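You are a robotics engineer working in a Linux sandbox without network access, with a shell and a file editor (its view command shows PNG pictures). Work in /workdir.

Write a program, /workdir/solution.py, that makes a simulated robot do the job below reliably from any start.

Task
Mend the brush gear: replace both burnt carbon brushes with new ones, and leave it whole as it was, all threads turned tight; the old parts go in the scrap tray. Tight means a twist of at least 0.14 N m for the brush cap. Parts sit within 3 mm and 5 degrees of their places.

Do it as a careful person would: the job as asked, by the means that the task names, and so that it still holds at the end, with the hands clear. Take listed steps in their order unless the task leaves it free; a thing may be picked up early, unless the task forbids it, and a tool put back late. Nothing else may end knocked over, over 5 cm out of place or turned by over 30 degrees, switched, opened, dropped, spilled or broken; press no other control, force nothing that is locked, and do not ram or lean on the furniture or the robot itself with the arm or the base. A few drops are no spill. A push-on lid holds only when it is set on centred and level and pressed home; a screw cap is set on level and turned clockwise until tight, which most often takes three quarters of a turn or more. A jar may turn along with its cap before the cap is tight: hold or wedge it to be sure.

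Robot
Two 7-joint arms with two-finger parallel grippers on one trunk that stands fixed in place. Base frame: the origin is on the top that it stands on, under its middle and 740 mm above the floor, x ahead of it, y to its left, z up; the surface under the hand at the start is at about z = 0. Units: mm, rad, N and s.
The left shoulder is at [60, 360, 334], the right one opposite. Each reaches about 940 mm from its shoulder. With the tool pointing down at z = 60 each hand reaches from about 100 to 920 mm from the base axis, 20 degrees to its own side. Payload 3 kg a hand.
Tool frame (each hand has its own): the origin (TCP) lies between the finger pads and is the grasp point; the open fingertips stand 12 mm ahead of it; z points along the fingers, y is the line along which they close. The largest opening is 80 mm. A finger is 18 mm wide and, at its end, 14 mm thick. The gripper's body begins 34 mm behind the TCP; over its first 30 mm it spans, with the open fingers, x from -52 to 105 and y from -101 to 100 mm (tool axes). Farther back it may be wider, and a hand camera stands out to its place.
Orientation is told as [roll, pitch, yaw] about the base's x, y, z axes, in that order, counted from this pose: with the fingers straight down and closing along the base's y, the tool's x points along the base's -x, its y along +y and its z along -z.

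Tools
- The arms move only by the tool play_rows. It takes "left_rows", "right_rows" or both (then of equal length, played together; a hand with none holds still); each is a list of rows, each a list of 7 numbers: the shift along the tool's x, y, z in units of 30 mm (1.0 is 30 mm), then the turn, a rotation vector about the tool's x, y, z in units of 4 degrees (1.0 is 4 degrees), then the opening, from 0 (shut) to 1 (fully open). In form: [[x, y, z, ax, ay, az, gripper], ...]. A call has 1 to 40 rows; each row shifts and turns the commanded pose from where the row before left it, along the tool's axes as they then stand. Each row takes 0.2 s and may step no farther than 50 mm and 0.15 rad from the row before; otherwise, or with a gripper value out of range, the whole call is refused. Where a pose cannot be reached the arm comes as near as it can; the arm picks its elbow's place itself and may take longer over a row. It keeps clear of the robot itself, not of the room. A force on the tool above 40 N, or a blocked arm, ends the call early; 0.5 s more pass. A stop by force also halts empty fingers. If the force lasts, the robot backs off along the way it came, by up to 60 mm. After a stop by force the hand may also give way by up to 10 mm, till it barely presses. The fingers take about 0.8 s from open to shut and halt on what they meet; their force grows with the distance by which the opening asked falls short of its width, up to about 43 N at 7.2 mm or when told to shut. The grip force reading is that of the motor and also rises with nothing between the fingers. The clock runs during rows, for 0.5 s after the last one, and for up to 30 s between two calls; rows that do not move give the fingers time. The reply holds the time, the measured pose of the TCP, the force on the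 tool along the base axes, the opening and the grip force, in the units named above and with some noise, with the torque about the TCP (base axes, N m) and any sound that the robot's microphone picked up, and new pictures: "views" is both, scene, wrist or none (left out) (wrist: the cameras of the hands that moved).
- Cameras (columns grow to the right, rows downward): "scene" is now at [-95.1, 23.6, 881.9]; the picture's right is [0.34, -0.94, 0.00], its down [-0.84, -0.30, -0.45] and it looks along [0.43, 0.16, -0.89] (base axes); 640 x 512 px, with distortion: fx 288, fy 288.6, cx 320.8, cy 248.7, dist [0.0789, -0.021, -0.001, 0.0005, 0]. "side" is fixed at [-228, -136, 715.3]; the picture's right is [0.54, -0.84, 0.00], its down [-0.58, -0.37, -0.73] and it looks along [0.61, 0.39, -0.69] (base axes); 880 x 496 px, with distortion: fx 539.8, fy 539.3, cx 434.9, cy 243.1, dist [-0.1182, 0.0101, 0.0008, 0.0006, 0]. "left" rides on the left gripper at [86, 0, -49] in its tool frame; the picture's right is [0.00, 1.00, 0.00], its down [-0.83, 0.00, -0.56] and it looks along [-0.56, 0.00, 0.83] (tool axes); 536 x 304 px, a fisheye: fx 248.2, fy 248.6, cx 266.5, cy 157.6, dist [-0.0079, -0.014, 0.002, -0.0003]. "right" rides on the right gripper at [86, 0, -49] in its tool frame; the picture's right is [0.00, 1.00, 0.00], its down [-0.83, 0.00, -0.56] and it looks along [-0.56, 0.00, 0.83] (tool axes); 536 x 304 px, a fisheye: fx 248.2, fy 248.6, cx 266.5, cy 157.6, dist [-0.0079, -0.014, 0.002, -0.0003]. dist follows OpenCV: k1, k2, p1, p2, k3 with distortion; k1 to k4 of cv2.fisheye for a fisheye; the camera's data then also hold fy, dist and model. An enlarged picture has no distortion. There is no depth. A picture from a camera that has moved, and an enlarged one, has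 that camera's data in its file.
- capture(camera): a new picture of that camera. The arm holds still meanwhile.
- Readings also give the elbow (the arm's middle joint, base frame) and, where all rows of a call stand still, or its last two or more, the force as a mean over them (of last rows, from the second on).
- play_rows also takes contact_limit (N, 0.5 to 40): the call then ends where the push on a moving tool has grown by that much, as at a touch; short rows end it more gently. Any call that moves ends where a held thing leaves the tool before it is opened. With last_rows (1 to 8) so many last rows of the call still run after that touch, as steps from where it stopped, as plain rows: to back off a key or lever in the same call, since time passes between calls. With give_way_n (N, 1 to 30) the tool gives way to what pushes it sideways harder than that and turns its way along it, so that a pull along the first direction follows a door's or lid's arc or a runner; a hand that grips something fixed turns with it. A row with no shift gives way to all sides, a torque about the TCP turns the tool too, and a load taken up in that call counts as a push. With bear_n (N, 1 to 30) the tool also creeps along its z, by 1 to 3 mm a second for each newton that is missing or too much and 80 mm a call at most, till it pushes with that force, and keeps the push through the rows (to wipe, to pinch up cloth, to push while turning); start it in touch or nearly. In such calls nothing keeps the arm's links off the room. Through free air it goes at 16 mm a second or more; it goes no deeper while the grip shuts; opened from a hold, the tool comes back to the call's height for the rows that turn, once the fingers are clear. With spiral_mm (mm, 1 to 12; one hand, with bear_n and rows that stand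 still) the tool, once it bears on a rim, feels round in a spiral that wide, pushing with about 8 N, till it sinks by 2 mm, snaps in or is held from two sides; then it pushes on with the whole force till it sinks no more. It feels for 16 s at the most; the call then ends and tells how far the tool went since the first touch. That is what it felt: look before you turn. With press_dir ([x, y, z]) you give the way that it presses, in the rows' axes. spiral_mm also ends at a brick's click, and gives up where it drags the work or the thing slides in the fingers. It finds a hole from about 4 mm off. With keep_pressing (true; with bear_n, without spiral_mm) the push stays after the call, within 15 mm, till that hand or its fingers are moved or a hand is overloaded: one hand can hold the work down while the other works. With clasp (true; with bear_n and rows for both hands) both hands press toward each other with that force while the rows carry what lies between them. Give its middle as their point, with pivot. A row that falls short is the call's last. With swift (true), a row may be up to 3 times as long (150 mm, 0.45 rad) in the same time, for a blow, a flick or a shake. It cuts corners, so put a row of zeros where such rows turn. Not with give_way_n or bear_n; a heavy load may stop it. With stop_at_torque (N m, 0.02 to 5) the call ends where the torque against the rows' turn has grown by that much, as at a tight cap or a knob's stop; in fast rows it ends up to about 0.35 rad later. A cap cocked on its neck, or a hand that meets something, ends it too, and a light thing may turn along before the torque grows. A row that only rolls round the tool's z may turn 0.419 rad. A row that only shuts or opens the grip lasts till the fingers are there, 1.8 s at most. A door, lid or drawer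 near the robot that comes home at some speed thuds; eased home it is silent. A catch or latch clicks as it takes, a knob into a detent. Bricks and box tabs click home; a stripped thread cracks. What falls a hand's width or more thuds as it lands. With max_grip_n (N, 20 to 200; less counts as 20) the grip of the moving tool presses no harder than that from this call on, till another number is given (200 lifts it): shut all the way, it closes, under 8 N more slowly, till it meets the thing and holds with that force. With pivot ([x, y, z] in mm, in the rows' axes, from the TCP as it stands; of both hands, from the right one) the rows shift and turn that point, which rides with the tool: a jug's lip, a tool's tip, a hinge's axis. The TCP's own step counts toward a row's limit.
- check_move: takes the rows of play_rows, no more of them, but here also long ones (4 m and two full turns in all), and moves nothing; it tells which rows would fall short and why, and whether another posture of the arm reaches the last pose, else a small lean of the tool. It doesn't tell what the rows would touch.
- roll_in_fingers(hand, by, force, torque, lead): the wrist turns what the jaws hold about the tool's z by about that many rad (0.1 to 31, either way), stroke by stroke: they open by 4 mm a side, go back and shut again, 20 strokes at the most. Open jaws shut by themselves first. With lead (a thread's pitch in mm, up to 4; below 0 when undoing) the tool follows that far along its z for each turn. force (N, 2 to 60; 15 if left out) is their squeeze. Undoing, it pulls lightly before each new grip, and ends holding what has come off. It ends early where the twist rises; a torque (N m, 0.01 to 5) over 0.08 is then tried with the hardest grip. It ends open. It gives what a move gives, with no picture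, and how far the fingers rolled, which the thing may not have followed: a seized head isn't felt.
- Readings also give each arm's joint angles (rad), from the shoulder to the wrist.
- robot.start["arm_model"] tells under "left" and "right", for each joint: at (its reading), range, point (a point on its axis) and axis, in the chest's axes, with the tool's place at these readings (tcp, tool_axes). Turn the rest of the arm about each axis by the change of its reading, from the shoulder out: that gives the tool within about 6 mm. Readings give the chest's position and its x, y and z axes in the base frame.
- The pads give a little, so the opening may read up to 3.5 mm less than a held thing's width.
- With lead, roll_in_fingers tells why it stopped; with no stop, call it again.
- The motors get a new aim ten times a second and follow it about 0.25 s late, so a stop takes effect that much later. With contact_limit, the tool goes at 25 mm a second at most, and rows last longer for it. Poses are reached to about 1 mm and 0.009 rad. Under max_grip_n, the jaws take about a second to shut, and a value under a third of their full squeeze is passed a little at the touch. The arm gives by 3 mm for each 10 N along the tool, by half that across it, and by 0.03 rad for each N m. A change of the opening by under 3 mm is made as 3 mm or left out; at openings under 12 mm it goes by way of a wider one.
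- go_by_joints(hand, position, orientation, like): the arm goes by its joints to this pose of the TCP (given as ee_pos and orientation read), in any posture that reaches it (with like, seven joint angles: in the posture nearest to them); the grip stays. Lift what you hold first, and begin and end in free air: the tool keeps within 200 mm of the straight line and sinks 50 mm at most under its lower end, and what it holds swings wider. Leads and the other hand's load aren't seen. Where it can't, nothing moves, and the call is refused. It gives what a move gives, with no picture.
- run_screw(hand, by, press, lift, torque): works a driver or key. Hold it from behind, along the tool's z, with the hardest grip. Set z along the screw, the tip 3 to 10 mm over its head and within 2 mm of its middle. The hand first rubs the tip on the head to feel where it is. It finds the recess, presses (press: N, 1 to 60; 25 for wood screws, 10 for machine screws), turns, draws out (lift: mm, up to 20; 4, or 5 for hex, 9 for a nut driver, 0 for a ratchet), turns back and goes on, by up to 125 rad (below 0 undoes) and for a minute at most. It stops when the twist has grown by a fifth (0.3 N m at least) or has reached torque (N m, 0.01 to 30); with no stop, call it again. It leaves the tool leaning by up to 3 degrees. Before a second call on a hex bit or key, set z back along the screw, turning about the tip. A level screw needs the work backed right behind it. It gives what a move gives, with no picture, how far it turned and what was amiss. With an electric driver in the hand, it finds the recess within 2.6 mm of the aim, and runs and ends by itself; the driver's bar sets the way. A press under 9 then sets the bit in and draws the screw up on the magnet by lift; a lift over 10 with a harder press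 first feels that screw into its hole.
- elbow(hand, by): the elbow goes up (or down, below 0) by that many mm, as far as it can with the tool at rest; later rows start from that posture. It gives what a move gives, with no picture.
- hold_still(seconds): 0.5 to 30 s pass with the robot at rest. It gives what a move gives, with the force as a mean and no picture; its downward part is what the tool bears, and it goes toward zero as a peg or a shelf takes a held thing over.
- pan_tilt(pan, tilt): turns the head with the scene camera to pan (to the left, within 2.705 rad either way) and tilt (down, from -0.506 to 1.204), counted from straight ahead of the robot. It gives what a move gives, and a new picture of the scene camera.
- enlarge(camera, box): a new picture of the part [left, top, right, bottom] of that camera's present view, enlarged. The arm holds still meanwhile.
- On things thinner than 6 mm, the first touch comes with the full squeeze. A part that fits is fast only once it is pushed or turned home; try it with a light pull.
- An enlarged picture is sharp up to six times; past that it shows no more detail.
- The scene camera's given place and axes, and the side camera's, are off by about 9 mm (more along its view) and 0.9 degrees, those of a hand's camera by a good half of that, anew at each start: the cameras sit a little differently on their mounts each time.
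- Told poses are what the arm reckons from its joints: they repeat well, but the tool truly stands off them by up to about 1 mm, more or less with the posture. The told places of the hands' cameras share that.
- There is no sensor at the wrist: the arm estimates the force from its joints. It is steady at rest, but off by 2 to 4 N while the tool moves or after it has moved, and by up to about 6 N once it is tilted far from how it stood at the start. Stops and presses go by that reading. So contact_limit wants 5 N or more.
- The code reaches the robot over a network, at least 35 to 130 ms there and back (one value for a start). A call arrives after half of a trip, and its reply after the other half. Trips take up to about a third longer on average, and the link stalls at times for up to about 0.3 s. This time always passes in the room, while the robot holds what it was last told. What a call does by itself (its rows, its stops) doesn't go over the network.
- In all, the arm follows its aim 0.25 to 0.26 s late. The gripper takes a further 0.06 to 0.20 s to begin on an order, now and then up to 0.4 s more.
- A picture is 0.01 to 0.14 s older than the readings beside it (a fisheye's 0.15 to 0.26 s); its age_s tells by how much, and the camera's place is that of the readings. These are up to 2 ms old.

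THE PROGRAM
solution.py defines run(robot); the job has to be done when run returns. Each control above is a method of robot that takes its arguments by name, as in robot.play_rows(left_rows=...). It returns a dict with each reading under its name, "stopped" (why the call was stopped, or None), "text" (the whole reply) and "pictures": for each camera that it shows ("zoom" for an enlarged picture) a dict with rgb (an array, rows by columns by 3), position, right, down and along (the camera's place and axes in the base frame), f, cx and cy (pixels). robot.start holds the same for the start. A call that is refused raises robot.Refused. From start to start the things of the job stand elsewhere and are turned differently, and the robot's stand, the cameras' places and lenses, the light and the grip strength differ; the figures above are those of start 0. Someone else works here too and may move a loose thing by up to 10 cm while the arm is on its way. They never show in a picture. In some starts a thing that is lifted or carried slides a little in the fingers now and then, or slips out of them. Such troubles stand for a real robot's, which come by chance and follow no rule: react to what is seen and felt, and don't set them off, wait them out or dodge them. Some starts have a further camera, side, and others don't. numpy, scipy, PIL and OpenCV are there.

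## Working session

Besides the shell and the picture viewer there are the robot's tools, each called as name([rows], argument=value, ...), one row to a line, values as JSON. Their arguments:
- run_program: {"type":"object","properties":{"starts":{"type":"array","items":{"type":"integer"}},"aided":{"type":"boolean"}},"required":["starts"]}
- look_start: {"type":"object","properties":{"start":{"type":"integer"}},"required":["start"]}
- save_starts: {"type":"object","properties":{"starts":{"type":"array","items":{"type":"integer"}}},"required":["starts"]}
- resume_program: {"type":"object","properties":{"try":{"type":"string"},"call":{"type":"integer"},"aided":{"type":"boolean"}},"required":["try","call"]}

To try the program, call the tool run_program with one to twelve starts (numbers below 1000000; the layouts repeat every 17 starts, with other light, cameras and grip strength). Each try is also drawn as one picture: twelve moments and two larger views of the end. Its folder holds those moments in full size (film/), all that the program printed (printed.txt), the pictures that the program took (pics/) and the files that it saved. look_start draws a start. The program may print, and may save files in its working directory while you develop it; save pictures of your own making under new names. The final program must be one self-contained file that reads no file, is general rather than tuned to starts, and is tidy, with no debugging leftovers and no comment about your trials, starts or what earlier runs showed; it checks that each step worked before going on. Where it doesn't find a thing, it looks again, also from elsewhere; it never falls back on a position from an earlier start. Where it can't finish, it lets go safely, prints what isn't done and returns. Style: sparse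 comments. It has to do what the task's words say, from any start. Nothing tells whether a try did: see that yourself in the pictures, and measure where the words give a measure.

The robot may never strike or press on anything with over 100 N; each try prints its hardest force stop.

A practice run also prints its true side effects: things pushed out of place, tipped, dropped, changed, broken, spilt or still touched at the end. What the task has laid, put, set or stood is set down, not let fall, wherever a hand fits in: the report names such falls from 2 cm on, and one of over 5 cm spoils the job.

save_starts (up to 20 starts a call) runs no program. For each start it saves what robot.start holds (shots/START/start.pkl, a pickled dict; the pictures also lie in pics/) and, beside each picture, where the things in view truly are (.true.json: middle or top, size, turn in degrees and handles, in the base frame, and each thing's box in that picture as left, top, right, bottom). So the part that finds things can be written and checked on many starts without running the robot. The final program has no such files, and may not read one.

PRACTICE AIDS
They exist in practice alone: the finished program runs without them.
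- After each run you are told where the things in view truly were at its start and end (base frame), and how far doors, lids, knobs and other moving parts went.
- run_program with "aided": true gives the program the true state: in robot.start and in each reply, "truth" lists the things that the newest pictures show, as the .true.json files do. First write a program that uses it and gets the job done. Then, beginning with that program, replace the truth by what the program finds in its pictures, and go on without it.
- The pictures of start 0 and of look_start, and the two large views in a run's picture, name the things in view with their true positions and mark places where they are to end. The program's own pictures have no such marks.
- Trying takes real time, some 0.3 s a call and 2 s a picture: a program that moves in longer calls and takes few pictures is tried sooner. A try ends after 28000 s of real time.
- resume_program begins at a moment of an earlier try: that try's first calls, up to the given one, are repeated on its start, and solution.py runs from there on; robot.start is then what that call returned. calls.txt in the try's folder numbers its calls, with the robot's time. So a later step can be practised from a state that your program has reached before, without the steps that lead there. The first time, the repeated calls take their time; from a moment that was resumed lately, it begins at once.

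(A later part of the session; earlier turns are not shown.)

View /workdir/runs/080_start182/film.png

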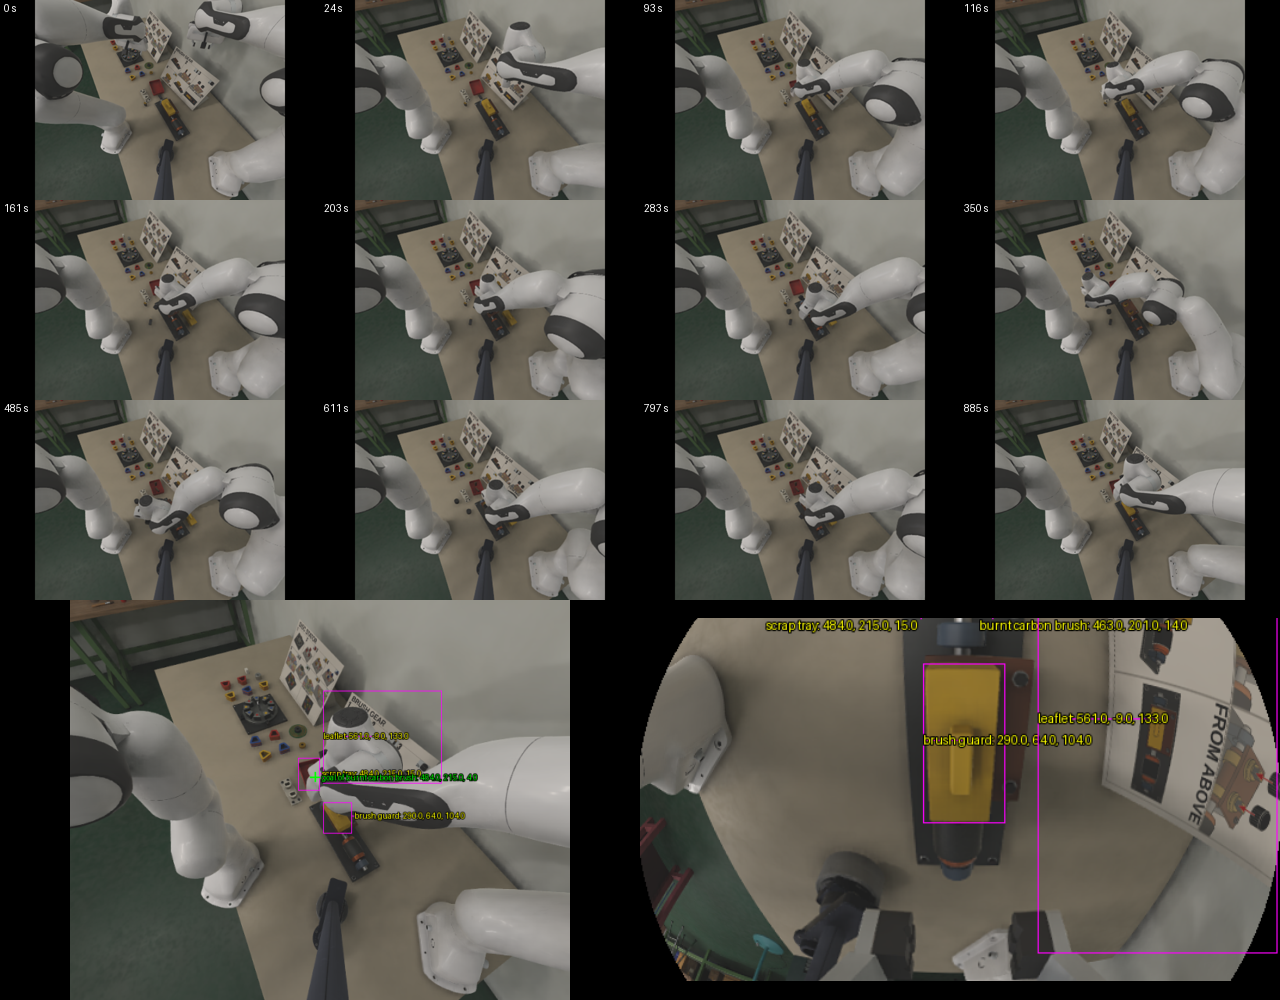

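```bash
cd /workdir; grep -n "cannot get round" -B12 runs/080_start189/log.txt | cut -c1-300 | tail -9; grep -l "leant on\|was blocked" runs/0[5-8]*/log.txt; grep -h "leant on\|was blocked" runs/0[5-8]*/log.txt | cut -c1-260 | tail; grep -h SHUN runs/0[6-8]*/log.txt | awk '{for(i=1;i<=NF;i++) if($i ~ /^j/) {split($i,a,","); c[a[1]]++}} END{for(k in c) printf "%s:%d ", k, c[k]}'
```

```text
672-  t843.1 n6 p[275.7  26.6 114.9] y-1.6 p17.6 w61.6 f[-0.1  0.  -0.1] tz-0.03 e[ 161. -264.  629.] j0.5,0.2,0.7 
673-  t845.0 n6 p[219.1 285.9 114.9] y4.9 p53.1 w61.6 f[-1.6 -1.2 -0.3] tz-0.25 e[ 259. -121.  434.] j0.6,0.3,1.4 
674-  t848.0 n5 p[209.6 329.2  49.8] y6.0 p59.0 w61.6 f[-0.4 -2.1 -0.3] tz-0.2 e[209. -71. 300.] j0.3,0.6,1.7 
675-GLANCE 755 brush cap [168.8 325.   14. ] yaw176.0 z[  0.   0. 100.] -> [168.6 325.   14. ] yaw0.0 z[  0.   0. 100.] 0.49 
676-  t849.9 n4 p[194.9 327.9  39.9] y6.0 p59.0 w61.6 f[-0.2 -1.9  0.8] tz-0.2 e[209. -70. 317.] j0.3,0.6,1.6 {'contact_limit': 12}
677-  t851.4 n7 p[179.6 326.2  31.8] y6.0 p59.0 w61.6 f[ 0.2 -2.6 -0.2] tz-0.35 e[208. -69. 330.] j0.3,0.6,1.6 {'contact_limit': 12} right hand out of reach, approached as far as the arm can: row 5 (row 5: the arm would meet the robot's body; short by 4.0 mm and 0.0 rad)
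678-  t852.4 n1 p[179.6 326.2  31.7] y6.0 p59.0 w55.6 f[ 0.  -2.8 -0.2] tz-0.35 e[208. -69. 330.] j0.3,0.6,1.6 
679-  t853.3 n2 p[214.  329.6  52.5] y6.0 p59.0 w55.6 f[ 0.3 -0.6  0.2] tz-0.01 e[208. -72. 292.] j0.3,0.5,1.7 
680:NOTE LOST the fingers cannot get round a brush cap
runs/051_start31/log.txt
runs/057_start117/log.txt
runs/080_start188/log.txt
runs/080_start190/log.txt
  t628.2 n4 p[ 242.1 -168.9  157.6] y46.1 p1.7 w79.5 f[-0.4  1.4  0.6] tz0.06 e[ 133. -559.  582.] j-1.0,-1.0,0.9  the right forearm leant on something, up to 37 N stopped in row 2 (right hand): the arm was blocked (forearm on something outside)
  t629.9 n6 p[ 241.9 -169.8  157.1] y46.1 p1.9 w79.5 f[-0.2  1.6  1. ] tz0.03 e[ 133. -559.  582.] j-1.0,-1.0,0.9  the right forearm leant on something, up to 33 N stopped in row 1 (right hand): the arm was blocked (forearm on something outside)
  t630.7 n4 p[ 241.7 -170.1  156.8] y46.2 p1.9 w79.5 f[-0.2  1.8  0.9] tz0.06 e[ 132. -559.  582.] j-1.0,-1.0,0.9  right hand out of reach, approached as far as the arm can: row 1 (row 1: the arm would meet the robot's body; short by 18.0 mm and 0.052 rad) the
  t648.8 n5 p[ 241.7 -170.1  156.8] y46.2 p1.9 w79.5 f[-0.1  1.9  0.8] tz0.06 e[ 132. -559.  582.] j-1.0,-1.0,0.9  right hand out of reach, approached as far as the arm can: row 1 (row 1: the arm would meet the robot's body; short by 26.0 mm and 0.052 rad) the
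  t651.3 n5 p[269.9 -95.2 154. ] y52.5 p1.3 w79.5 f[-0.1  0.4  1.2] tz0.14 e[ 184. -463.  618.] j-1.2,-0.9,0.8  the right forearm leant on something, up to 24 N
  t600.9 n6 p[ 36.9 196.2  87.7] y292.6 p59.1 w50.3 f[-0.7  1.6  2.8] tz0.19 e[ 369. -254.  339.] j1.1,-2.9,0.4  the right forearm leant on something, up to 73 N stopped in row 6 (right hand): the force on the tool passed its limit at 40 N (the readings are fr
  t602.3 n4 p[ 38.8 196.3 157.2] y292.6 p59.1 w50.3 f[0.4 0.8 0.4] tz0.08 e[ 363. -261.  404.] j1.3,-2.7,0.3  the right forearm leant on something, up to 15 N
  t605.5 n6 p[ 36.  200.   85.1] y292.7 p58.7 w50.3 f[-3.5  2.6  9.3] tz-0.12 e[ 368. -253.  331.] j1.1,-2.8,0.4  the right forearm leant on something, up to 86 N stopped in row 6 (right hand): the arm was blocked
  t607.4 n4 p[ 36.3 199.9 154.3] y292.7 p58.7 w50.3 f[-1.6  1.3  0.9] tz-0.12 e[ 364. -258.  394.] j1.3,-2.7,0.3  the right forearm leant on something, up to 38 N
  t476.3 n0 p[211.5  41.3 167.1] y283.2 p-5.4 w80.0 f[-1.6  0.2 -0.9] tz-0.07 e[ 333. -376.  513.] j1.5,-0.9,1.2 SHUN the right forearm leant on something, up to 42 N stopped (right hand): the arm was blocked (forearm on something outside)
j0.2:1 j0.3:2 j0.4:117 j0.5:99 j1.5:1 
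```

```bash
cd /workdir; wc -l dev/*.py; cat dev/arm.py
```

```text
   214 dev/arm.py
    62 dev/base.py
    26 dev/calib.py
    34 dev/coarse.py
   184 dev/dbg.py
    11 dev/dbg_end.py
    28 dev/e1.py
    30 dev/e10.py
    49 dev/e11.py
    38 dev/e12.py
    25 dev/e13.py
    25 dev/e2.py
    20 dev/e20.py
    86 dev/e21.py
    27 dev/e22.py
    29 dev/e23.py
    57 dev/e24.py
    58 dev/e25.py
    22 dev/e26.py
     8 dev/e27.py
    14 dev/e28.py
    20 dev/e29.py
    32 dev/e3.py
    18 dev/e30.py
     9 dev/e31.py
    18 dev/e4.py
    26 dev/e5.py
    29 dev/e6.py
    29 dev/e7.py
    17 dev/e8.py
    30 dev/e9.py
     9 dev/ed.py
    30 dev/exp_elbow.py
    24 dev/exp_slant.py
   151 dev/fit.py
   133 dev/geo.py
   125 dev/geo_old.py
   516 dev/hand.py
   302 dev/job.py
    14 dev/k1.py
    14 dev/lint.py
    12 dev/mont.py
    48 dev/off.py
   152 dev/room.py
    50 dev/shapes.py
   174 dev/sight.py
    16 dev/sim.py
     7 dev/t1.py
    23 dev/t10.py
     9 dev/t11.py
    18 dev/t12.py
    36 dev/t13.py
    19 dev/t14.py
    16 dev/t15.py
    18 dev/t16.py
    33 dev/t17.py
    21 dev/t18.py
     5 dev/t19.py
     8 dev/t2.py
    28 dev/t20.py
    18 dev/t21.py
     9 dev/t22.py
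     5 dev/t23.py
     2 dev/t24.py
    10 dev/t25.py
    14 dev/t26.py
    12 dev/t27.py
    13 dev/t28.py
    58 dev/t3.py
    11 dev/t30.py
    24 dev/t31.py
    18 dev/t32.py
     5 dev/t33.py
    13 dev/t34.py
    37 dev/t35.py
    19 dev/t36.py
    15 dev/t37.py
    20 dev/t38.py
    31 dev/t4.py
     7 dev/t40.py
    21 dev/t41.py
    11 dev/t42.py
     6 dev/t43.py
    10 dev/t44.py
    10 dev/t45.py
     7 dev/t46.py
    10 dev/t47.py
    25 dev/t48.py
    28 dev/t49.py
     9 dev/t5.py
    20 dev/t6.py
    15 dev/t60.py
    30 dev/t61.py
    30 dev/t62.py
    18 dev/t63.py
     9 dev/t64.py
    14 dev/t65.py
    20 dev/t66.py
    27 dev/t67.py
    31 dev/t68.py
     5 dev/t69.py
    11 dev/t7.py
    13 dev/t70.py
    19 dev/t71.py
    21 dev/t72.py
    15 dev/t73.py
    18 dev/t8.py
    15 dev/t80.py
    27 dev/t81.py
    14 dev/t9.py
     6 dev/v1.py
     9 dev/v2.py
    16 dev/v3.py
    15 dev/v4.py
    19 dev/v5.py
    14 dev/v6.py
  4215 total


WRIST, HAND_ENDS = vec(0, 0, -210), np.array([(0, -101, -40), (0, 101, -40), (112, 0, -65)], float)
FINGER = np.array([(x, y, z) for x in (-10, 10) for y, z in ((0, 13), (15, 13), (50, -34), (8, -34), (0, -10))], float)


class Trouble(Exception):
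    """The job cannot go on."""


class Lost(Trouble):
    """A thing is not where it should be: gone from its place or from the fingers."""


class Turned(Trouble):
    """A thing is in its place but rests otherwise than was thought."""


class Blocked(Trouble):
    """The arm has not got to where it was sent."""


def tool(goal):
    """Tool pose of a goal [x, y, z, yaw, pitch]; a positive pitch raises the camera's side."""
    return Pose(goal[:3], rot_z(goal[3]) @ rotvec([0, goal[4], 0]) @ DOWN0)


def shifted(goal, shift):
    return np.r_[goal[:3] + shift, goal[3:]]


def backed(goal, by):
    return shifted(goal, -by * tool(goal).R[:, 2])


class Arm:
    def __init__(self, robot, side):
        self.robot, self.side = robot, side
        model = robot.start["arm_model"][side]
        self.shoulder, self.height = vec(*model["point"][0][:2]), robot.start["chest position"][2]
        self.roll_range = model["range"][6]
        self.mount, self.holding = np.zeros(6), False
        self.read(robot.start)
        self.axes = self.at.R
        pic = robot.start["pictures"][side]
        self.lens = self.at.inv() * camera_pose(pic)
        self.lens_f, self.lens_centre, self.frame = pic["f"], vec(pic["cx"], pic["cy"]), vec(*pic["rgb"].shape[1::-1])
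        self.opening = 80.0

    def read(self, reply):
        turn = Rotation.from_euler("xyz", reply[self.side + "_orientation"]).as_matrix()
        self.at = Pose(reply[self.side + "_ee_pos"], turn @ DOWN0)
        self.width = reply[self.side + "_width"]
        self.force = vec(*reply[self.side + "_force"])
        self.torque = vec(*reply[self.side + "_wrist_torque"])
        self.elbow = vec(*reply[self.side + "_elbow"])
        self.joints = reply[self.side + "_joint angles"]
        self.reply = reply
        return reply

    def heading(self, p):
        return math.atan2(p[1] - self.shoulder[1], p[0] - self.shoulder[0])

    def mid_yaw(self, p):
        return self.heading(p) - np.mean(self.roll_range)

    def goal(self, p, yaw, pitch=0.0):
        mid = self.mid_yaw(p)
        return np.r_[p, mid + wrap(yaw - mid), pitch]

    def goal_of(self, pose):
        R = pose.R @ DOWN0
        return self.goal(pose.p, math.atan2(-R[0, 1], R[1, 1]), math.atan2(-R[2, 0], R[2, 2]))

    def roll_margin(self, goal):
        return np.ptp(self.roll_range) / 2 - abs(goal[3] - self.mid_yaw(goal))

    def strain(self, goal):
        """By about how many mm a goal takes the hand too far out, too straight, or too near the robot's pole or an arm's foot."""
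        pose, other_foot = tool(goal), self.shoulder * [1, -1]
        wrist, bearing = pose(WRIST), rot_z(self.heading(pose(WRIST)))
        way = wrist - [*self.shoulder, self.height]
        span, (outward, sideways, _) = np.linalg.norm(way), pose.R[:, 2] @ bearing
        off_pole = self.shoulder @ bearing[:2, 1] * np.sign(self.shoulder[1])
        off_foot = np.linalg.norm(pose(HAND_ENDS)[:, :2] - other_foot, axis=1).min()
        # A hand that leans sideways in line with the forearm lets the wrist flip over.
        straight = max(400 * (outward - 0.45), min(800 * (pose.R[:, 2] @ way / span - 0.3), 200 * abs(sideways)))
        return max(0, 140 - off_pole, 240 - math.dist(wrist[:2], other_foot), 4 * (120 - off_foot), straight,
                   330 - math.hypot(*way[:2]), 3 * (span - 785), 50 - 100 * self.roll_margin(goal))

    @property
    def here(self):
        goal = self.goal_of(Pose(self.at.p, self.axes))
        near = self.heading(self.at.p) - self.joints[6]
        goal[3] = near + wrap(goal[3] - near)
        return goal

    def rows(self, goals, step=45.0, turn=0.14, pause=0):
        rows, last, pose = [], self.here, Pose(self.at.p, self.axes)
        for goal in goals:
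            d = goal - last
            if goal is not goals[-1] and np.abs(d * [1, 1, 1, 50, 50]).max() < 0.5:
                continue
            count = math.ceil(max(np.linalg.norm(d[:3]) / step, np.hypot(*d[3:]) / turn, 1e-6))
            for i in range(1, count + 1):
                nxt = tool(last + d * i / count)
                hop = pose.inv() * nxt
                spin = Rotation.from_matrix(hop.R).as_rotvec()
                rows.append([*(hop.p / 30), *(spin / rad(4)), self.opening / 80])
                pose = nxt
            last = goal
            rows += self.still(pause)
        return rows

    def play(self, rows, **options):
        """Plays rows; returns why they were stopped, or None."""
        rows = np.array(rows, float).tolist()
        for i in range(0, len(rows), 40):
            part = rows[i:i + 40]
            stopped = self.read(self.robot.play_rows(**{self.side + "_rows": part}, **options))["stopped"]
            for row in part:
                self.axes = self.axes @ rotvec(vec(*row[3:6]) * rad(4))
            off = Rotation.from_matrix(self.axes.T @ self.at.R).magnitude()
            if off > 0.03 or "now the measured one" in self.reply["text"]:
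                self.axes = self.at.R
            trace(self, part, options)
            if self.holding and self.width < 5:
                self.holding = False
                raise Lost("a part has slipped from the fingers")
            if stopped:
                return stopped
        return None

    def shortfalls(self, *goals):
        """For each row of a way through some goals, whether the arm would fall short of it."""
        if min(self.roll_margin(goal) for goal in goals) < -0.3:
            return [True]
        rows = np.array(self.rows(goals, 150.0, 0.7)).tolist()
        try:
            short = self.robot.check_move(**{self.side + "_rows": rows}).get(self.side + " hand would fall short", "")
        except self.robot.Refused:
            return [True]
        trace_short(goals, short)
        return [str(i + 1) in re.findall(r"\d+", short.split("(")[0]) for i in range(len(rows))]

    def go(self, *goals, step=45.0, **options):
        return self.play(self.rows(goals, step), **options)

    def mind_elbow(self):
        """Raises an elbow that has drifted to one side; left to itself it would swing out against the wall."""
        drift = abs((self.elbow[:2] - self.shoulder) @ rot_z(self.heading(self.at(WRIST)))[:2, 1])
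        if drift > (50 if np.hypot(*self.elbow[:2]) > 240 else 120):
            self.read(self.robot.elbow(hand=self.side, by=300))

    def shun_pole(self):
        """Sets the upper arm so that the elbow will pass to the right of the robot's pole."""
        like = self.joints + (0.45 - self.joints[2]) * vec(-1, 0, 1, 0, 0, 0, 0)
        with contextlib.suppress(self.robot.Refused):
            self.read(self.robot.go_by_joints(hand=self.side, position=self.at.p.tolist(), like=like.tolist(),
                                              orientation=self.reply[self.side + "_orientation"]))
            self.axes = self.at.R
            trace(self, [], "SHUN")

    def reach(self, *goals, within=4.0):
        """Goes through free air and makes sure that it has arrived."""
        rows, stopped = self.rows(goals, pause=1), None
        for stretch in np.array_split(rows, math.ceil(len(rows) / 6)):
            self.mind_elbow()
            if stopped := self.play(stretch):
                break
        for _ in range(2):
            off = abs(self.here - goals[-1])
            if not stopped and (np.linalg.norm(off[:3]) > within / 2 or off[3:].max() > 0.02):
                stopped = self.play(self.rows(goals[-1:], pause=1))
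        if stopped or np.linalg.norm(self.at.p - goals[-1][:3]) > within:
            raise Blocked("the arm cannot get to where it is needed")

    def still(self, count=1):
        return [[0, 0, 0, 0, 0, 0, self.opening / 80]] * count

    def open(self, opening):
        self.holding = False
        if abs(opening - self.opening) > 1:
            self.opening = min(opening, 80.0)
            self.play(self.still())

    def shut(self, narrowest, widest, force=200):
        self.opening = 0.0
        self.play(self.still(2), max_grip_n=force)
        if not narrowest - 3.5 < self.width < widest + 3.5:
            raise Lost("the fingers have missed a part")
        self.holding = True

    def roll(self, angle, lead=0.0, rate=0.41, **options):
        """Turns the tool about its own axis, clockwise as seen from behind, following a thread's lead."""
        self.mind_elbow()
        count = int(abs(angle) / rate) + 1
        row = [0, 0, lead * angle / FULL / count / 30, 0, 0, angle / count / rad(4), self.opening / 80]
        return self.play([row] * count, **options)

    def look(self, at=None, size=0.0):
        """An enlarged picture of the hand's camera: wide, or of what lies within `size` of a point."""
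        middle, half = self.lens_centre, 150.0
        if at is not None:
            q = (self.at * self.lens * Pose(self.mount[:3], rotvec(self.mount[3:]))).local(at)
            off = np.hypot(q[0], q[1]) + 1e-6
            middle = middle + self.lens_f * math.atan2(off, q[2]) * q[:2] / off
            half = np.clip(self.lens_f * math.atan(size / np.linalg.norm(q)), 45, half)
        middle = np.clip(middle, half, self.frame - half)
        box = np.r_[middle - half, middle + half].round().astype(int).tolist()
        view = View(self.robot.enlarge(camera=self.side, box=box)["pictures"]["zoom"], self.mount)
        for side in (-1, 1):
            view.cover(self.at((FINGER + [0, self.width / 2, 0]) * [1, side, 1]))
        return view
```

```bash
cd /workdir; cat dev/hand.py
```

```text
CLEAR, HOVER, HUB = 14.0, 48.0, (40, 20, 200)
APPROACH = [(40, -200, 340, 90), (0, 0, 340, 0)]
RING = [(0, 0, 230, yaw) for yaw in (-80, 5, 95, 185)]
BEYOND = [(230, 90, 290, 170), (130, 150, 290, 60)]
FURTHER = [(-20, 190, 290, -60), (-120, 60, 290, 100), (330, 150, 290, 20), (200, 260, 290, 0), (-150, -80, 340, 0)]


def squared(R, way):
    """The nearest orientation that has one of its axes along `way`."""
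    axis = max([*R.T, *-R.T], key=lambda a: a @ way)
    return Rotation.align_vectors([way], [axis])[0].as_matrix() @ R


def aligned(pose, was):
    """Of two poses that look alike, half a turn apart, the one nearer to how the thing was."""
    return pose if pose.R[:, 0] @ was.R[:, 0] >= 0 else pose * flat(0, 0, 0, HALF)


def spanned(thing, goal):
    """How wide a thing is between the jaws at a goal."""
    pts = tool(goal).local(thing.pose(thing.kind.skin))
    return 2 * abs(pts[(abs(pts[:, 0]) < 11) & (pts[:, 2] < 12.5), 1]).max(initial=0)


def grip_point(thing, along, pitch):
    """Where a thing is gripped: on its axis, but with the fingertips and the hand clear of what it rests on."""
    at, floor = thing.pose([0, 0, along]), thing.pose(thing.kind.corners)[:, 2].min()
    cos, sin = math.cos(pitch), math.sin(pitch)
    return np.r_[at[:2], max(at[2], floor + 1 + 12 * cos + 9 * abs(sin), floor + 2 + 53 * sin - 44 * cos)]


def leeway(gap, goal):
    return min(gap(backed(goal, back)) for back in (0, 15, 30))


def apart(one, other):
    return np.linalg.norm((one - other) * [1, 1, 1, 40, 40])


class Handler:
    """Finds, takes, carries and sets down loose things with one hand."""

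    def __init__(self, robot):
        self.robot, self.arm = robot, Arm(robot, "right")
        self.room = self.held = self.grip = self.askew = None
        self.barred = []

    @property
    def load(self):
        return None if self.held is None else self.grip(self.held.kind.skin)

    def route(self, goal, *then):
        """Goals that lead over everything to a goal, from which the arm can go on to `then`; or None."""
        arm, here = self.arm, self.arm.here
        gap = self.room.gauge(max(arm.width, arm.opening), self.load, margin=6)
        hub = np.r_[self.room.gear(HUB), (here[3] + goal[3]) / 2, 0]
        leave, enter = (shifted(end, way * min(1, 100 / (np.linalg.norm(way) + 1)))
                        for end in (here, goal) for way in [(hub - end)[:3] * [1, 1, 0]])
        misses = 0
        for via in ([], [leave, enter], [np.r_[here[:3], goal[3:]]], [np.r_[goal[:3], here[3:]]],
                    [leave], [enter], [leave, hub, enter]):
            stops, path = [here, *via, goal], []
            for leg in np.array(list(zip(stops, stops[1:]))):
                leg[:, 2] = leg[:, 2].max()
                line = np.linspace(*leg, 2 + int(np.abs((leg[1] - leg[0]) * [1, 1, 1, 110, 110]).max() / 9))
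                path += [shifted(end, max(0, CLEAR - min(map(gap, line))) * UP) for end in leg[:1]]
                path += [np.r_[leg[1, :2], path[-1][2], leg[1, 3:]]]
            if max(stop[2] for stop in path) < 400:
                short = arm.shortfalls(*path, goal, *then)
                if not any(short):
                    return path + [goal]
                misses += short[-1]
                if misses > 1:
                    break
        return None

    def way(self, goal, *then):
        """A route from here or, failing that, from over the gear with the wrist already turned and the elbow reset."""
        path = self.route(goal, *then)
        if path is None:
            self.lift_clear()
            if self.visit(np.r_[self.room.gear(HUB), goal[3], 0]):
                self.arm.shun_pole()
                path = self.route(goal, *then)
        return path

    def follow(self, path, within=4.0):
        """Goes along a path; where the arm is blocked, it rises and returns False."""
        try:
            self.arm.reach(*path, within=within)
        except Blocked:
            self.arm.go(shifted(self.arm.here, 70 * UP), step=20)
            return False
        return True

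    def lift_clear(self):
        arm = self.arm
        if self.held:
            rise = 12 - self.room.gauge(arm.width, self.load)(arm.here)
            if rise > 2:
                arm.go(shifted(arm.here, rise * UP), step=6)

    def travel(self, goal):
        self.lift_clear()
        for _ in range(2):
            path = self.way(goal)
            if path and self.follow(path):
                return
        raise Blocked("there is no way to where the hand is needed")

    def visit(self, goal):
        """Goes to a place to look from, or higher up if something stands there; False if the arm cannot."""
        if self.room:
            path = self.route(shifted(goal, max(0, CLEAR - self.room.gauge(80, self.load, margin=12)(goal)) * UP))
        else:
            path = None if any(self.arm.shortfalls(goal)) else [goal]
        return path is not None and self.follow(path, 60)

    def shots(self, frame, stations):
        """Wide views from those of some stations (x, y, z, yaw in a frame) that the arm can reach."""
        return [self.look() for *at, yaw in stations if self.visit(self.arm.goal(frame(at), frame.yaw + rad(yaw)))]

    def look(self, at=None, size=0.0):
        view = self.arm.look(at, size)
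        if self.held:
            view.cover(self.arm.at(self.load))
        return view

    def glance(self, kind, pose, span, but=None, least=FAIR):
        """Looks from where the hand is for a thing near a pose; returns where it is, or None."""
        box = pose(kind.corners)
        views = self.room.prepare([self.look(box.mean(0), 1.3 * kind.size + span + 15)], but)
        found, score = match(views, kind, pose.p * [1, 1, 0], box[:, 2].min(), span)
        trace_glance(self, kind, pose, found, score)
        in_tray = kind is BURNT and self.room.floor(pose.p) == TRAY_FLOOR
        if score > (SURE if kind is TRAY else LIKELY if in_tray else least):
            return aligned(found, pose)
        return pose if but and score > FAINT and np.linalg.norm(found.p - pose.p) < 8 else None

    def look_closely(self, kind, pose, least):
        """Goes to see whether a thing really rests about there."""
        arm, box = self.arm, pose(kind.corners)
        for turn in (0, 80, -80):
            yaw = arm.heading(pose.p) + rad(turn)
            for back in (40, 110):
                at = np.r_[box.mean(0)[:2], box[:, 2].max()] + rot_z(yaw) @ [-back, 0, 70 + kind.size + back / 2]
                if self.visit(arm.goal(at, yaw, -rad(back - 40) / 4)):
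                    found = self.glance(kind, pose, 12, least=least)
                    if found:
                        return found
                    break
        return None

    def pick_out(self, views, kind, middle, radius, count, under=120, least=FAIR):
        """Poses of up to `count` things, where the heights are `under` so much; doubtful ones are looked at closely."""
        poses = []
        for pose, score in search(self.room.prepare(views), kind, self.room, middle, radius, count, under):
            if len(poses) < count:
                pose = pose if score > SURE else self.look_closely(kind, pose, least)
                if pose is not None and all(np.linalg.norm(pose.p - other.p) > 11 for other in poses):
                    poses.append(pose)
        return poses

    def on_seat(self, views, thing, least):
        """The pose at which some views show a thing on or just above its seat, or None."""
        shifts = np.outer(np.arange(0, 13, 2), UP)
        score = rate(self.room.prepare(views, thing), thing.kind, thing.seat, shifts)
        trace_note("on seat", score.max(), score.argmax())
        return thing.seat.moved(shifts[score.argmax()]) if score.max() > least else None

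    def find(self, thing):
        """Looks for a thing that has got away, first round where it was and then everywhere."""
        arm, gear = self.arm, self.room.gear
        # A burnt brush shows faintly in its holder: unless the fingers have just missed it there, they will feel for it.
        least = FAINT if thing.kind is BURNT and not (thing.pose and thing.seated) else FAIR
        was, thing.pose = thing.pose or arm.at * self.grip, None
        if self.held is thing:
            self.held = None
        if self.held is None:
            arm.open(80)
        trace_pose("lost", self, thing.kind, was)
        around = [(-50, 0, 250, 0), (-30, -40, 250, 100), (-30, 40, 250, -80)]
        # The last round takes no new pictures but is less particular.
        rounds = [(flat(*was.p[:2], 0, arm.heading(was.p)), around, was.p, 200, LOW + 10, FAIR),
                  (gear, RING[::3] + BEYOND + APPROACH[::-1], gear([60, 60, 0]), 420, LOW + 10, FAIR),
                  (gear, FURTHER, gear([60, 60, 0]), 480, LOW + 10, FAIR), (gear, [], was.p, 260, 120, 0.25)]
        views = []
        for frame, stations, middle, radius, *limits in rounds:
            for view in self.shots(frame, stations):
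                views.append(view)
                self.room.carve(view)
            if not views:
                continue
            seated = thing.seat and self.on_seat(views, thing, least)
            for pose in [seated] if seated else self.pick_out(views, thing.kind, middle, radius, 1, *limits):
                thing.pose = aligned(pose, was)
                trace_pose("found", self, thing.kind, thing.pose)
                return self.review(views, thing, was.p)
        raise Trouble(f"a {thing.kind.name} cannot be found")

    def review(self, views, but, middle):
        """Finds anew those other loose things round a place that some views no longer show where they were."""
        for thing in self.room.things:
            kind, was = thing.kind, thing.pose
            if was and thing is not but and kind is not BURNT and not thing.seated and math.dist(was.p, middle) < 200:
                _, score = match(self.room.prepare(views, thing), kind, was.p * [1, 1, 0], was(kind.corners)[:, 2].min(), 6)
                trace_note("review", kind.name, was.p, score)
                if score < SURE:
                    thing.pose = None
                    thing.pose = aligned([*self.pick_out(views, kind, was.p, 130, 1, LOW + 10), was][0], was)
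                    trace_pose("reviewed", self, kind, thing.pose)

    def level_grips(self, thing, dearest=math.inf, pitches=(0, 12, -12, 18, 25, -25, 35, -35)):
        """Grips from above, as (cost, goal); those that take a thing askew or by its ends only serve to move it."""
        arm, kind, pose = self.arm, thing.kind, thing.pose
        if kind is CAP and not lying(pose):
            ways = [(0, arm.mid_yaw(pose.p) + rad(turn), 0) for turn in range(-120, 121, 30)]
        else:
            most = 0 if kind in (GUARD, CAP) else 45 if upright(pose) else 30
            # A cap is hollow: by its ends it is taken high up, at the rim.
            ways = [(cost + 4 * bool(skew) + abs(skew) / 30, math.atan2(side[1], side[0]) + rad(turn + skew), lift)
                    for side, cost, lift in zip(pose.R.T, (0.5, 0, 4) if kind is GUARD else (0, 0.5, 4), (0, 0, 13 * (kind is CAP)))
                    if abs(side[2]) < 0.72 for turn in (90, -90) for skew in range(-most, most + 1, 15)]
        return [(total, arm.goal(grip_point(thing, along, pitch) + lift * UP, yaw, pitch))
                for cost, yaw, lift in ways for along in (kind.holds if lying(pose) else [kind.hold])
                for pitch in np.radians(pitches) if (total := cost + lying(pose) * abs(along) / 12 + 7 * abs(pitch)) < dearest]

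    def any_grips(self, thing):
        """The level grips and, to move the guard out of a tight corner, grips across its body near either end."""
        grips, pose = self.level_grips(thing), thing.pose
        if thing.kind is GUARD:
            z = pose(GUARD.shape[0].corners)[:, 2].max() - 8
            grips += [(5 + abs(skew) / 15 + 7 * rad(outward),
                       self.arm.goal(np.r_[pose([end, 0, 0])[:2], z], pose.yaw + rad(turn + skew), rad(outward) * way * np.sign(end)))
                      for end in (-42, 42) for turn, way in ((0, 1), (180, -1))
                      for skew in range(-30, 31, 15) for outward in (0, 12, 25, 35)]
        return grips

    def side_grips(self, thing):
        return self.level_grips(thing, pitches=(48, 54, 59))

    def square_grips(self, thing):
        return self.level_grips(thing, 1)

    def slanted_grips(self, thing):
        """The grips that let the wrist turn a thing a quarter toward upright; it must not lean toward the shoulder."""
        pose, slant = thing.pose, rad(35 if thing.kind is CAP else 48)
        yaws = [math.atan2(pose.R[1, 2], pose.R[0, 2])] if lying(pose) else np.radians(np.arange(0, 360, 30))
        return [(0, self.arm.goal(grip_point(thing, thing.kind.hold, slant), yaw, slant))
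                for yaw in yaws if math.cos(yaw - self.arm.heading(pose.p)) > -0.5]

    def plan_grip(self, thing, grips, tight=False):
        """The handiest of some grips that has room and is in reach, with the way there and the opening."""
        arm, ranked = self.arm, []
        gauge = functools.cache(lambda opening: self.room.gauge(opening, but=thing, margin=-8 * tight))
        for cost, goal in grips(thing):
            failures = sum(apart(goal, other) < 8 for other in self.barred)
            for play in (24, 12, 8)[:2 + tight] if arm.roll_margin(goal) > -0.1 and failures < 2 else ():
                opening = 2 * round(spanned(thing, goal) / 2) + play
                gap = leeway(gauge(opening), goal) if opening <= 80 else 0
                if gap > 0.5:
                    cost += (play < 20) + max(0, 8 - gap) / 16 + arm.strain(goal) / 40 + 8 * failures
                    ranked.append((cost + 0.1 * abs(goal[3] - arm.here[3]), goal, opening))
                    break
        trace_note("grips", len(ranked))
        for _, goal, opening in sorted(ranked, key=lambda r: r[0])[:40]:
            path = self.way(backed(goal, HOVER), goal)
            if path:
                return path, goal, opening
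            self.barred.append(goal)
        return None

    def take(self, thing, grips, tight=False):
        """Grips a thing after a last look at it; False if none of the grips will do."""
        arm = self.arm
        for _ in range(4):
            plan = self.plan_grip(thing, grips, tight)
            if plan is None:
                return False
            path, planned, arm.opening = plan
            if not self.follow(path):
                self.barred.append(planned)
                continue
            was, pose = thing.pose, self.glance(thing.kind, thing.pose, 12, thing)
            if pose is None:
                break
            thing.pose = pose
            if abs(pose.R[2, 2] - was.R[2, 2]) > 0.5:
                raise Turned(f"a {thing.kind.name} has tipped over")
            near = [goal for _, goal in grips(thing) if apart(goal, planned) < 6]
            if near:
                self.seize(thing, min(near, key=lambda goal: apart(goal, planned)))
                # Where the hand cannot rise, it leaves the way it came.
                if any(arm.shortfalls(shifted(arm.here, 60 * UP))):
                    arm.go(backed(arm.here, HOVER), step=6, contact_limit=12)
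                return True
        raise Lost(f"a {thing.kind.name} is not in its place")

    def seize(self, thing, goal):
        arm, kind, width = self.arm, thing.kind, spanned(thing, goal)
        try:
            if not arm.go(backed(goal, 30), step=6, contact_limit=12):
                arm.go(goal, step=5, contact_limit=12)
            if np.linalg.norm(arm.at.p - goal[:3]) > 3:
                self.barred.append(goal)
                raise Lost(f"the fingers cannot get round a {kind.name}")
            arm.shut(min(width, *kind.widths), width)
        except Lost:
            self.let_go(width)
            raise
        grip = arm.at.inv() * thing.pose
        # The jaws centre and square what they shut on, unless it jams on its corners.
        self.askew = kind is not CAP and not -3.5 < arm.width - kind.widths[abs(grip.R[1, :2]).argmax()] < 1
        R = grip.R if self.askew and kind is not GUARD else squared(grip.R, vec(0, 1, 0))
        self.held, self.grip, thing.pose = thing, Pose(R @ grip.R.T @ grip.p * [1, 0, 1], R), None

    def let_go(self, width, back=40):
        self.arm.open(width + 18)
        self.held = None
        self.arm.go(backed(self.arm.here, back), step=20)

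    def goal_for(self, pose):
        return self.arm.goal_of(pose * self.grip.inv())

    def hover(self, pose, height):
        """Brings the held thing over a pose and looks at it; returns the view, or None if it has slid in the fingers."""
        arm, kind = self.arm, self.held.kind
        self.travel(shifted(self.goal_for(pose), height * UP))
        view = arm.look(arm.at(self.load).mean(0), 1.3 * kind.size + 22)
        paint(view, self.room.tint)
        own = copy.copy(view)
        own.told, own.levels = arm.at.inv() * view.told, {}
        grip, slid = in_hand(own, kind, self.grip)
        trace_grip(self, grip, slid)
        # What keeps sliding is fitted as it is held.
        if slid and self.held.slides < 2:
            self.held.slides += 1
            return None
        self.grip = grip
        view.cover(arm.at(self.load))
        return view

    def set_down(self, pose):
        """Lowers the held thing till it bears at a pose and lets go; False if something is in the way."""
        arm, thing, goal = self.arm, self.held, self.goal_for(pose)
        self.travel(shifted(goal, 28 * UP))
        if not arm.go(shifted(goal, 12 * UP), step=4, contact_limit=8):
            arm.go(shifted(goal, -12 * UP), step=1.5, contact_limit=6)
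        if arm.at.p[2] > goal[2] + 18:
            self.room.bound[np.linalg.norm((self.room.cells - pose.p)[..., :2], axis=-1) < thing.kind.size] = LOW
            return False
        thing.pose = pose
        if thing.kind is CAP:
            self.shed_cap()
        else:
            self.let_go(arm.width)
        return True

    def shed_cap(self):
        """Lets go of a cap and feels whether it has stayed; one that clings to a pad is rubbed off on the table."""
        arm, down, clear, self.held = self.arm, self.arm.here, 20 - self.load[:, 2].min(), None
        for k in range(14):
            arm.open(56)
            arm.go(backed(down, clear), step=14)
            arm.open(0)
            if arm.width < 5:
                return
            trace_note("CLINGS")
            arm.go(backed(down, -7), step=4)
            twist = [[0, 0, 0, 0, 0, -1.5 * (-1) ** k, 0], [0, 0, 0, 0, 0, 0, 0.7]]
            arm.play(twist + [[way / 5, 0, 0, 0, 0, 0, 0.7] for way in (1, 1, -1, -1, -1, 1) if k > 2])
        raise Trouble("a cap clings to a finger")

    def table_places(self):
        """Open places on the table, as (cost, place): best are roomy ones near the gear, with no new brush on the way."""
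        size, start = min(self.held.kind.size, 25), self.arm.at.p * [1, 1, 0]
        pts, room = self.room.open_places()
        cost = np.linalg.norm(pts - self.room.gear([0, 80, 0]), axis=1) - 3 * np.minimum(room, size + 30)
        good = (room > size + 12) & (pts[:, 0] > 80) & (cost < 350)
        ways = np.linspace(start, pts, 30)
        for brush in self.room.things:
            if brush.kind is NEW and brush.pose and not brush.seated:
                cost += 160 * (np.linalg.norm((ways - brush.pose.p)[..., :2], axis=-1).min(0) < self.held.kind.size + 10)
        return list(zip(cost[good], pts[good]))

    def spots(self, places, rest, next_grips):
        """Resting poses for the held thing with room to let go and for one of the next grips, the handiest first."""
        arm, kind, here = self.arm, self.held.kind, self.arm.here
        gap, room_for = self.room.gauge(arm.width + 24, margin=3), self.room.gauge(0, self.load, margin=9)
        next_gap = self.room.gauge(max(kind.widths) + 24, margin=6)

        def will_do(grip):
            return (max(arm.strain(grip), arm.strain(backed(grip, HOVER))) < 15 and leeway(next_gap, grip) > 0.5
                    and all(apart(grip, other) > 20 for other in self.barred))

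        yaws = here[3] + np.radians(np.arange(0, 360, 20)) - self.goal_for(kind.resting(0, 0, 0, 0, rest))[3]
        options = [(cost + 10 * arm.strain(goal) + 8 * abs(goal[3] - here[3]), pose, goal) for cost, at in places
                   for pose in (kind.resting(*at, yaw, rest) for yaw in yaws) for goal in [self.goal_for(pose)]]
        for _, pose, goal in sorted(options, key=lambda option: option[0]):
            if arm.roll_margin(goal) > 0.1 and gap(goal) > -1.5 and room_for(goal) > -3:
                if next_grips is None or arm.strain(goal) < 45 and any(will_do(grip) for _, grip in next_grips(Thing(kind, pose))):
                    yield pose, goal

    def park(self, next_grips, rest=ON_END, places=None):
        """Sets the held thing down at the best of some places; returns whether the next grips have room there."""
        tried = []
        for wish, way_up in [(next_grips, rest)] * 3 + [(None, rest)] * 2 + [(None, (self.arm.at * self.grip).R)] * 2:
            fresh = ((pose, goal) for pose, goal in self.spots(places or self.table_places(), way_up, wish)
                     if all(apart(goal, other) > 20 for other in tried))
            for pose, goal in itertools.islice(fresh, 8):
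                tried.append(goal)
                if self.way(shifted(goal, 28 * UP), goal, backed(goal, HOVER)):
                    if self.set_down(pose):
                        return wish is not None
                    break
        raise Trouble(f"there is no room to set a {self.held.kind.name} down")

    def as_held(self):
        """The way of resting that is nearest to how the held thing hangs."""
        return squared((self.arm.at * self.grip).R, UP)

    def make_room(self, thing, middle, reach):
        """For a thing's sake, moves one other part out of some reach of a place; False if there is none to move."""
        def distance(at, part):
            return math.dist(at[:2], middle[:2]) - part.kind.size

        def move(part):
            if not (upright(part.pose) and self.take(part, self.level_grips)):
                return False
            places = [(cost + 8 * max(0, reach + 15 - distance(at, part)), at) for cost, at in self.table_places()]
            self.park(self.square_grips, ON_END, places)
            part.moves += 1
            return True

        near = [part for part in self.room.things if part is not thing and part.kind in (GUARD, CAP, NEW)
                and part.pose and not part.seated and distance(part.pose.p, part) < reach]
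        near.sort(key=lambda part: (part.moves, distance(part.pose.p, part)))
        return any(self.insist(part, functools.partial(move, part)) for part in near)

    def pick_up(self, thing):
        """Takes a thing from above or else from the side: if need be after making room, or with hardly any to spare."""
        on_table = self.room.floor(thing.pose.p) == 0
        for grips, reach in [(self.any_grips, 100), (self.side_grips, 200)][:1 + on_table]:
            for _ in range(3):
                if self.take(thing, grips):
                    return True
                if not self.make_room(thing, thing.pose.p, reach):
                    break
            if self.take(thing, grips, tight=True):
                return True
        return False

    def pick_up_squarely(self, thing):
        for _ in range(2):
            if not self.pick_up(thing):
                return False
            if not self.askew:
                return True
            self.park(self.square_grips, self.as_held())
        return self.pick_up(thing)

    def turn_up(self, thing):
        """Turns a thing a quarter toward upright or, where the hand has no room for that, lays it where it has."""
        if self.take(thing, self.slanted_grips):
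            # A cap is too low for the hand to lean the whole way; it settles by itself.
            short = rad(22) * (thing.kind is CAP)
            held, way = (self.arm.at * self.grip).R, self.arm.at.R[:, 1]
            rest = rotvec(short * way) @ squared(rotvec(-HALF / 2 * way) @ held, UP)
            self.park(self.square_grips if rest[2, 2] > 0.7 else self.slanted_grips, rest)
        elif self.pick_up(thing):
            # On top of an open holder, a brush lies clear of all that would be in the way of a slanted hand.
            perches = [(-300, holder([0, 0, NECK_TOP])) for holder in self.room.holders if thing.kind is NEW]
            if not self.park(self.slanted_grips, self.as_held(), perches + self.table_places()):
                self.make_room(thing, self.room.gear([90, 190, 0]), 220)
        else:
            return False
        return True

    def fetch(self, thing, lean=0.0):
        """Takes a thing upright in a hand that leans by `lean` at most, setting it down in between if need be."""
        for _ in range(10):
            if not (self.pick_up(thing) if upright(thing.pose) else self.turn_up(thing)):
                raise Trouble(f"the hand cannot get at a {thing.kind.name}")
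            if self.held:
                if not self.askew and abs(self.arm.here[4]) < lean + 0.05:
                    return
                self.park(self.square_grips)
        raise Trouble(f"a {thing.kind.name} cannot be taken squarely")

    def insist(self, thing, action):
        """Does something with a thing; whenever the thing gets away, finds it and begins again."""
        for _ in range(8):
            try:
                return action()
            except Turned:
                trace_note("TURNED")
                continue
            except Lost as why:
                trace_note("LOST", why)
                self.find(thing)
        raise Trouble(f"a {thing.kind.name} keeps getting away")

    def give_up(self):
        """Sets down what is held, if need be right where it is, and takes the hand away."""
        arm = self.arm
        with contextlib.suppress(Trouble, self.robot.Refused):
            if arm.holding:
                self.park(None, self.as_held())
        with contextlib.suppress(Trouble, self.robot.Refused):
            if arm.holding:
                arm.go(np.r_[arm.at.p[:2], 12, arm.here[3:]], step=4, contact_limit=6)
        with contextlib.suppress(Trouble, self.robot.Refused):
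            arm.open(max(arm.opening, arm.width + 18))
            arm.go(shifted(arm.here, max(0, 260 - arm.at.p[2]) * UP), step=20)
```

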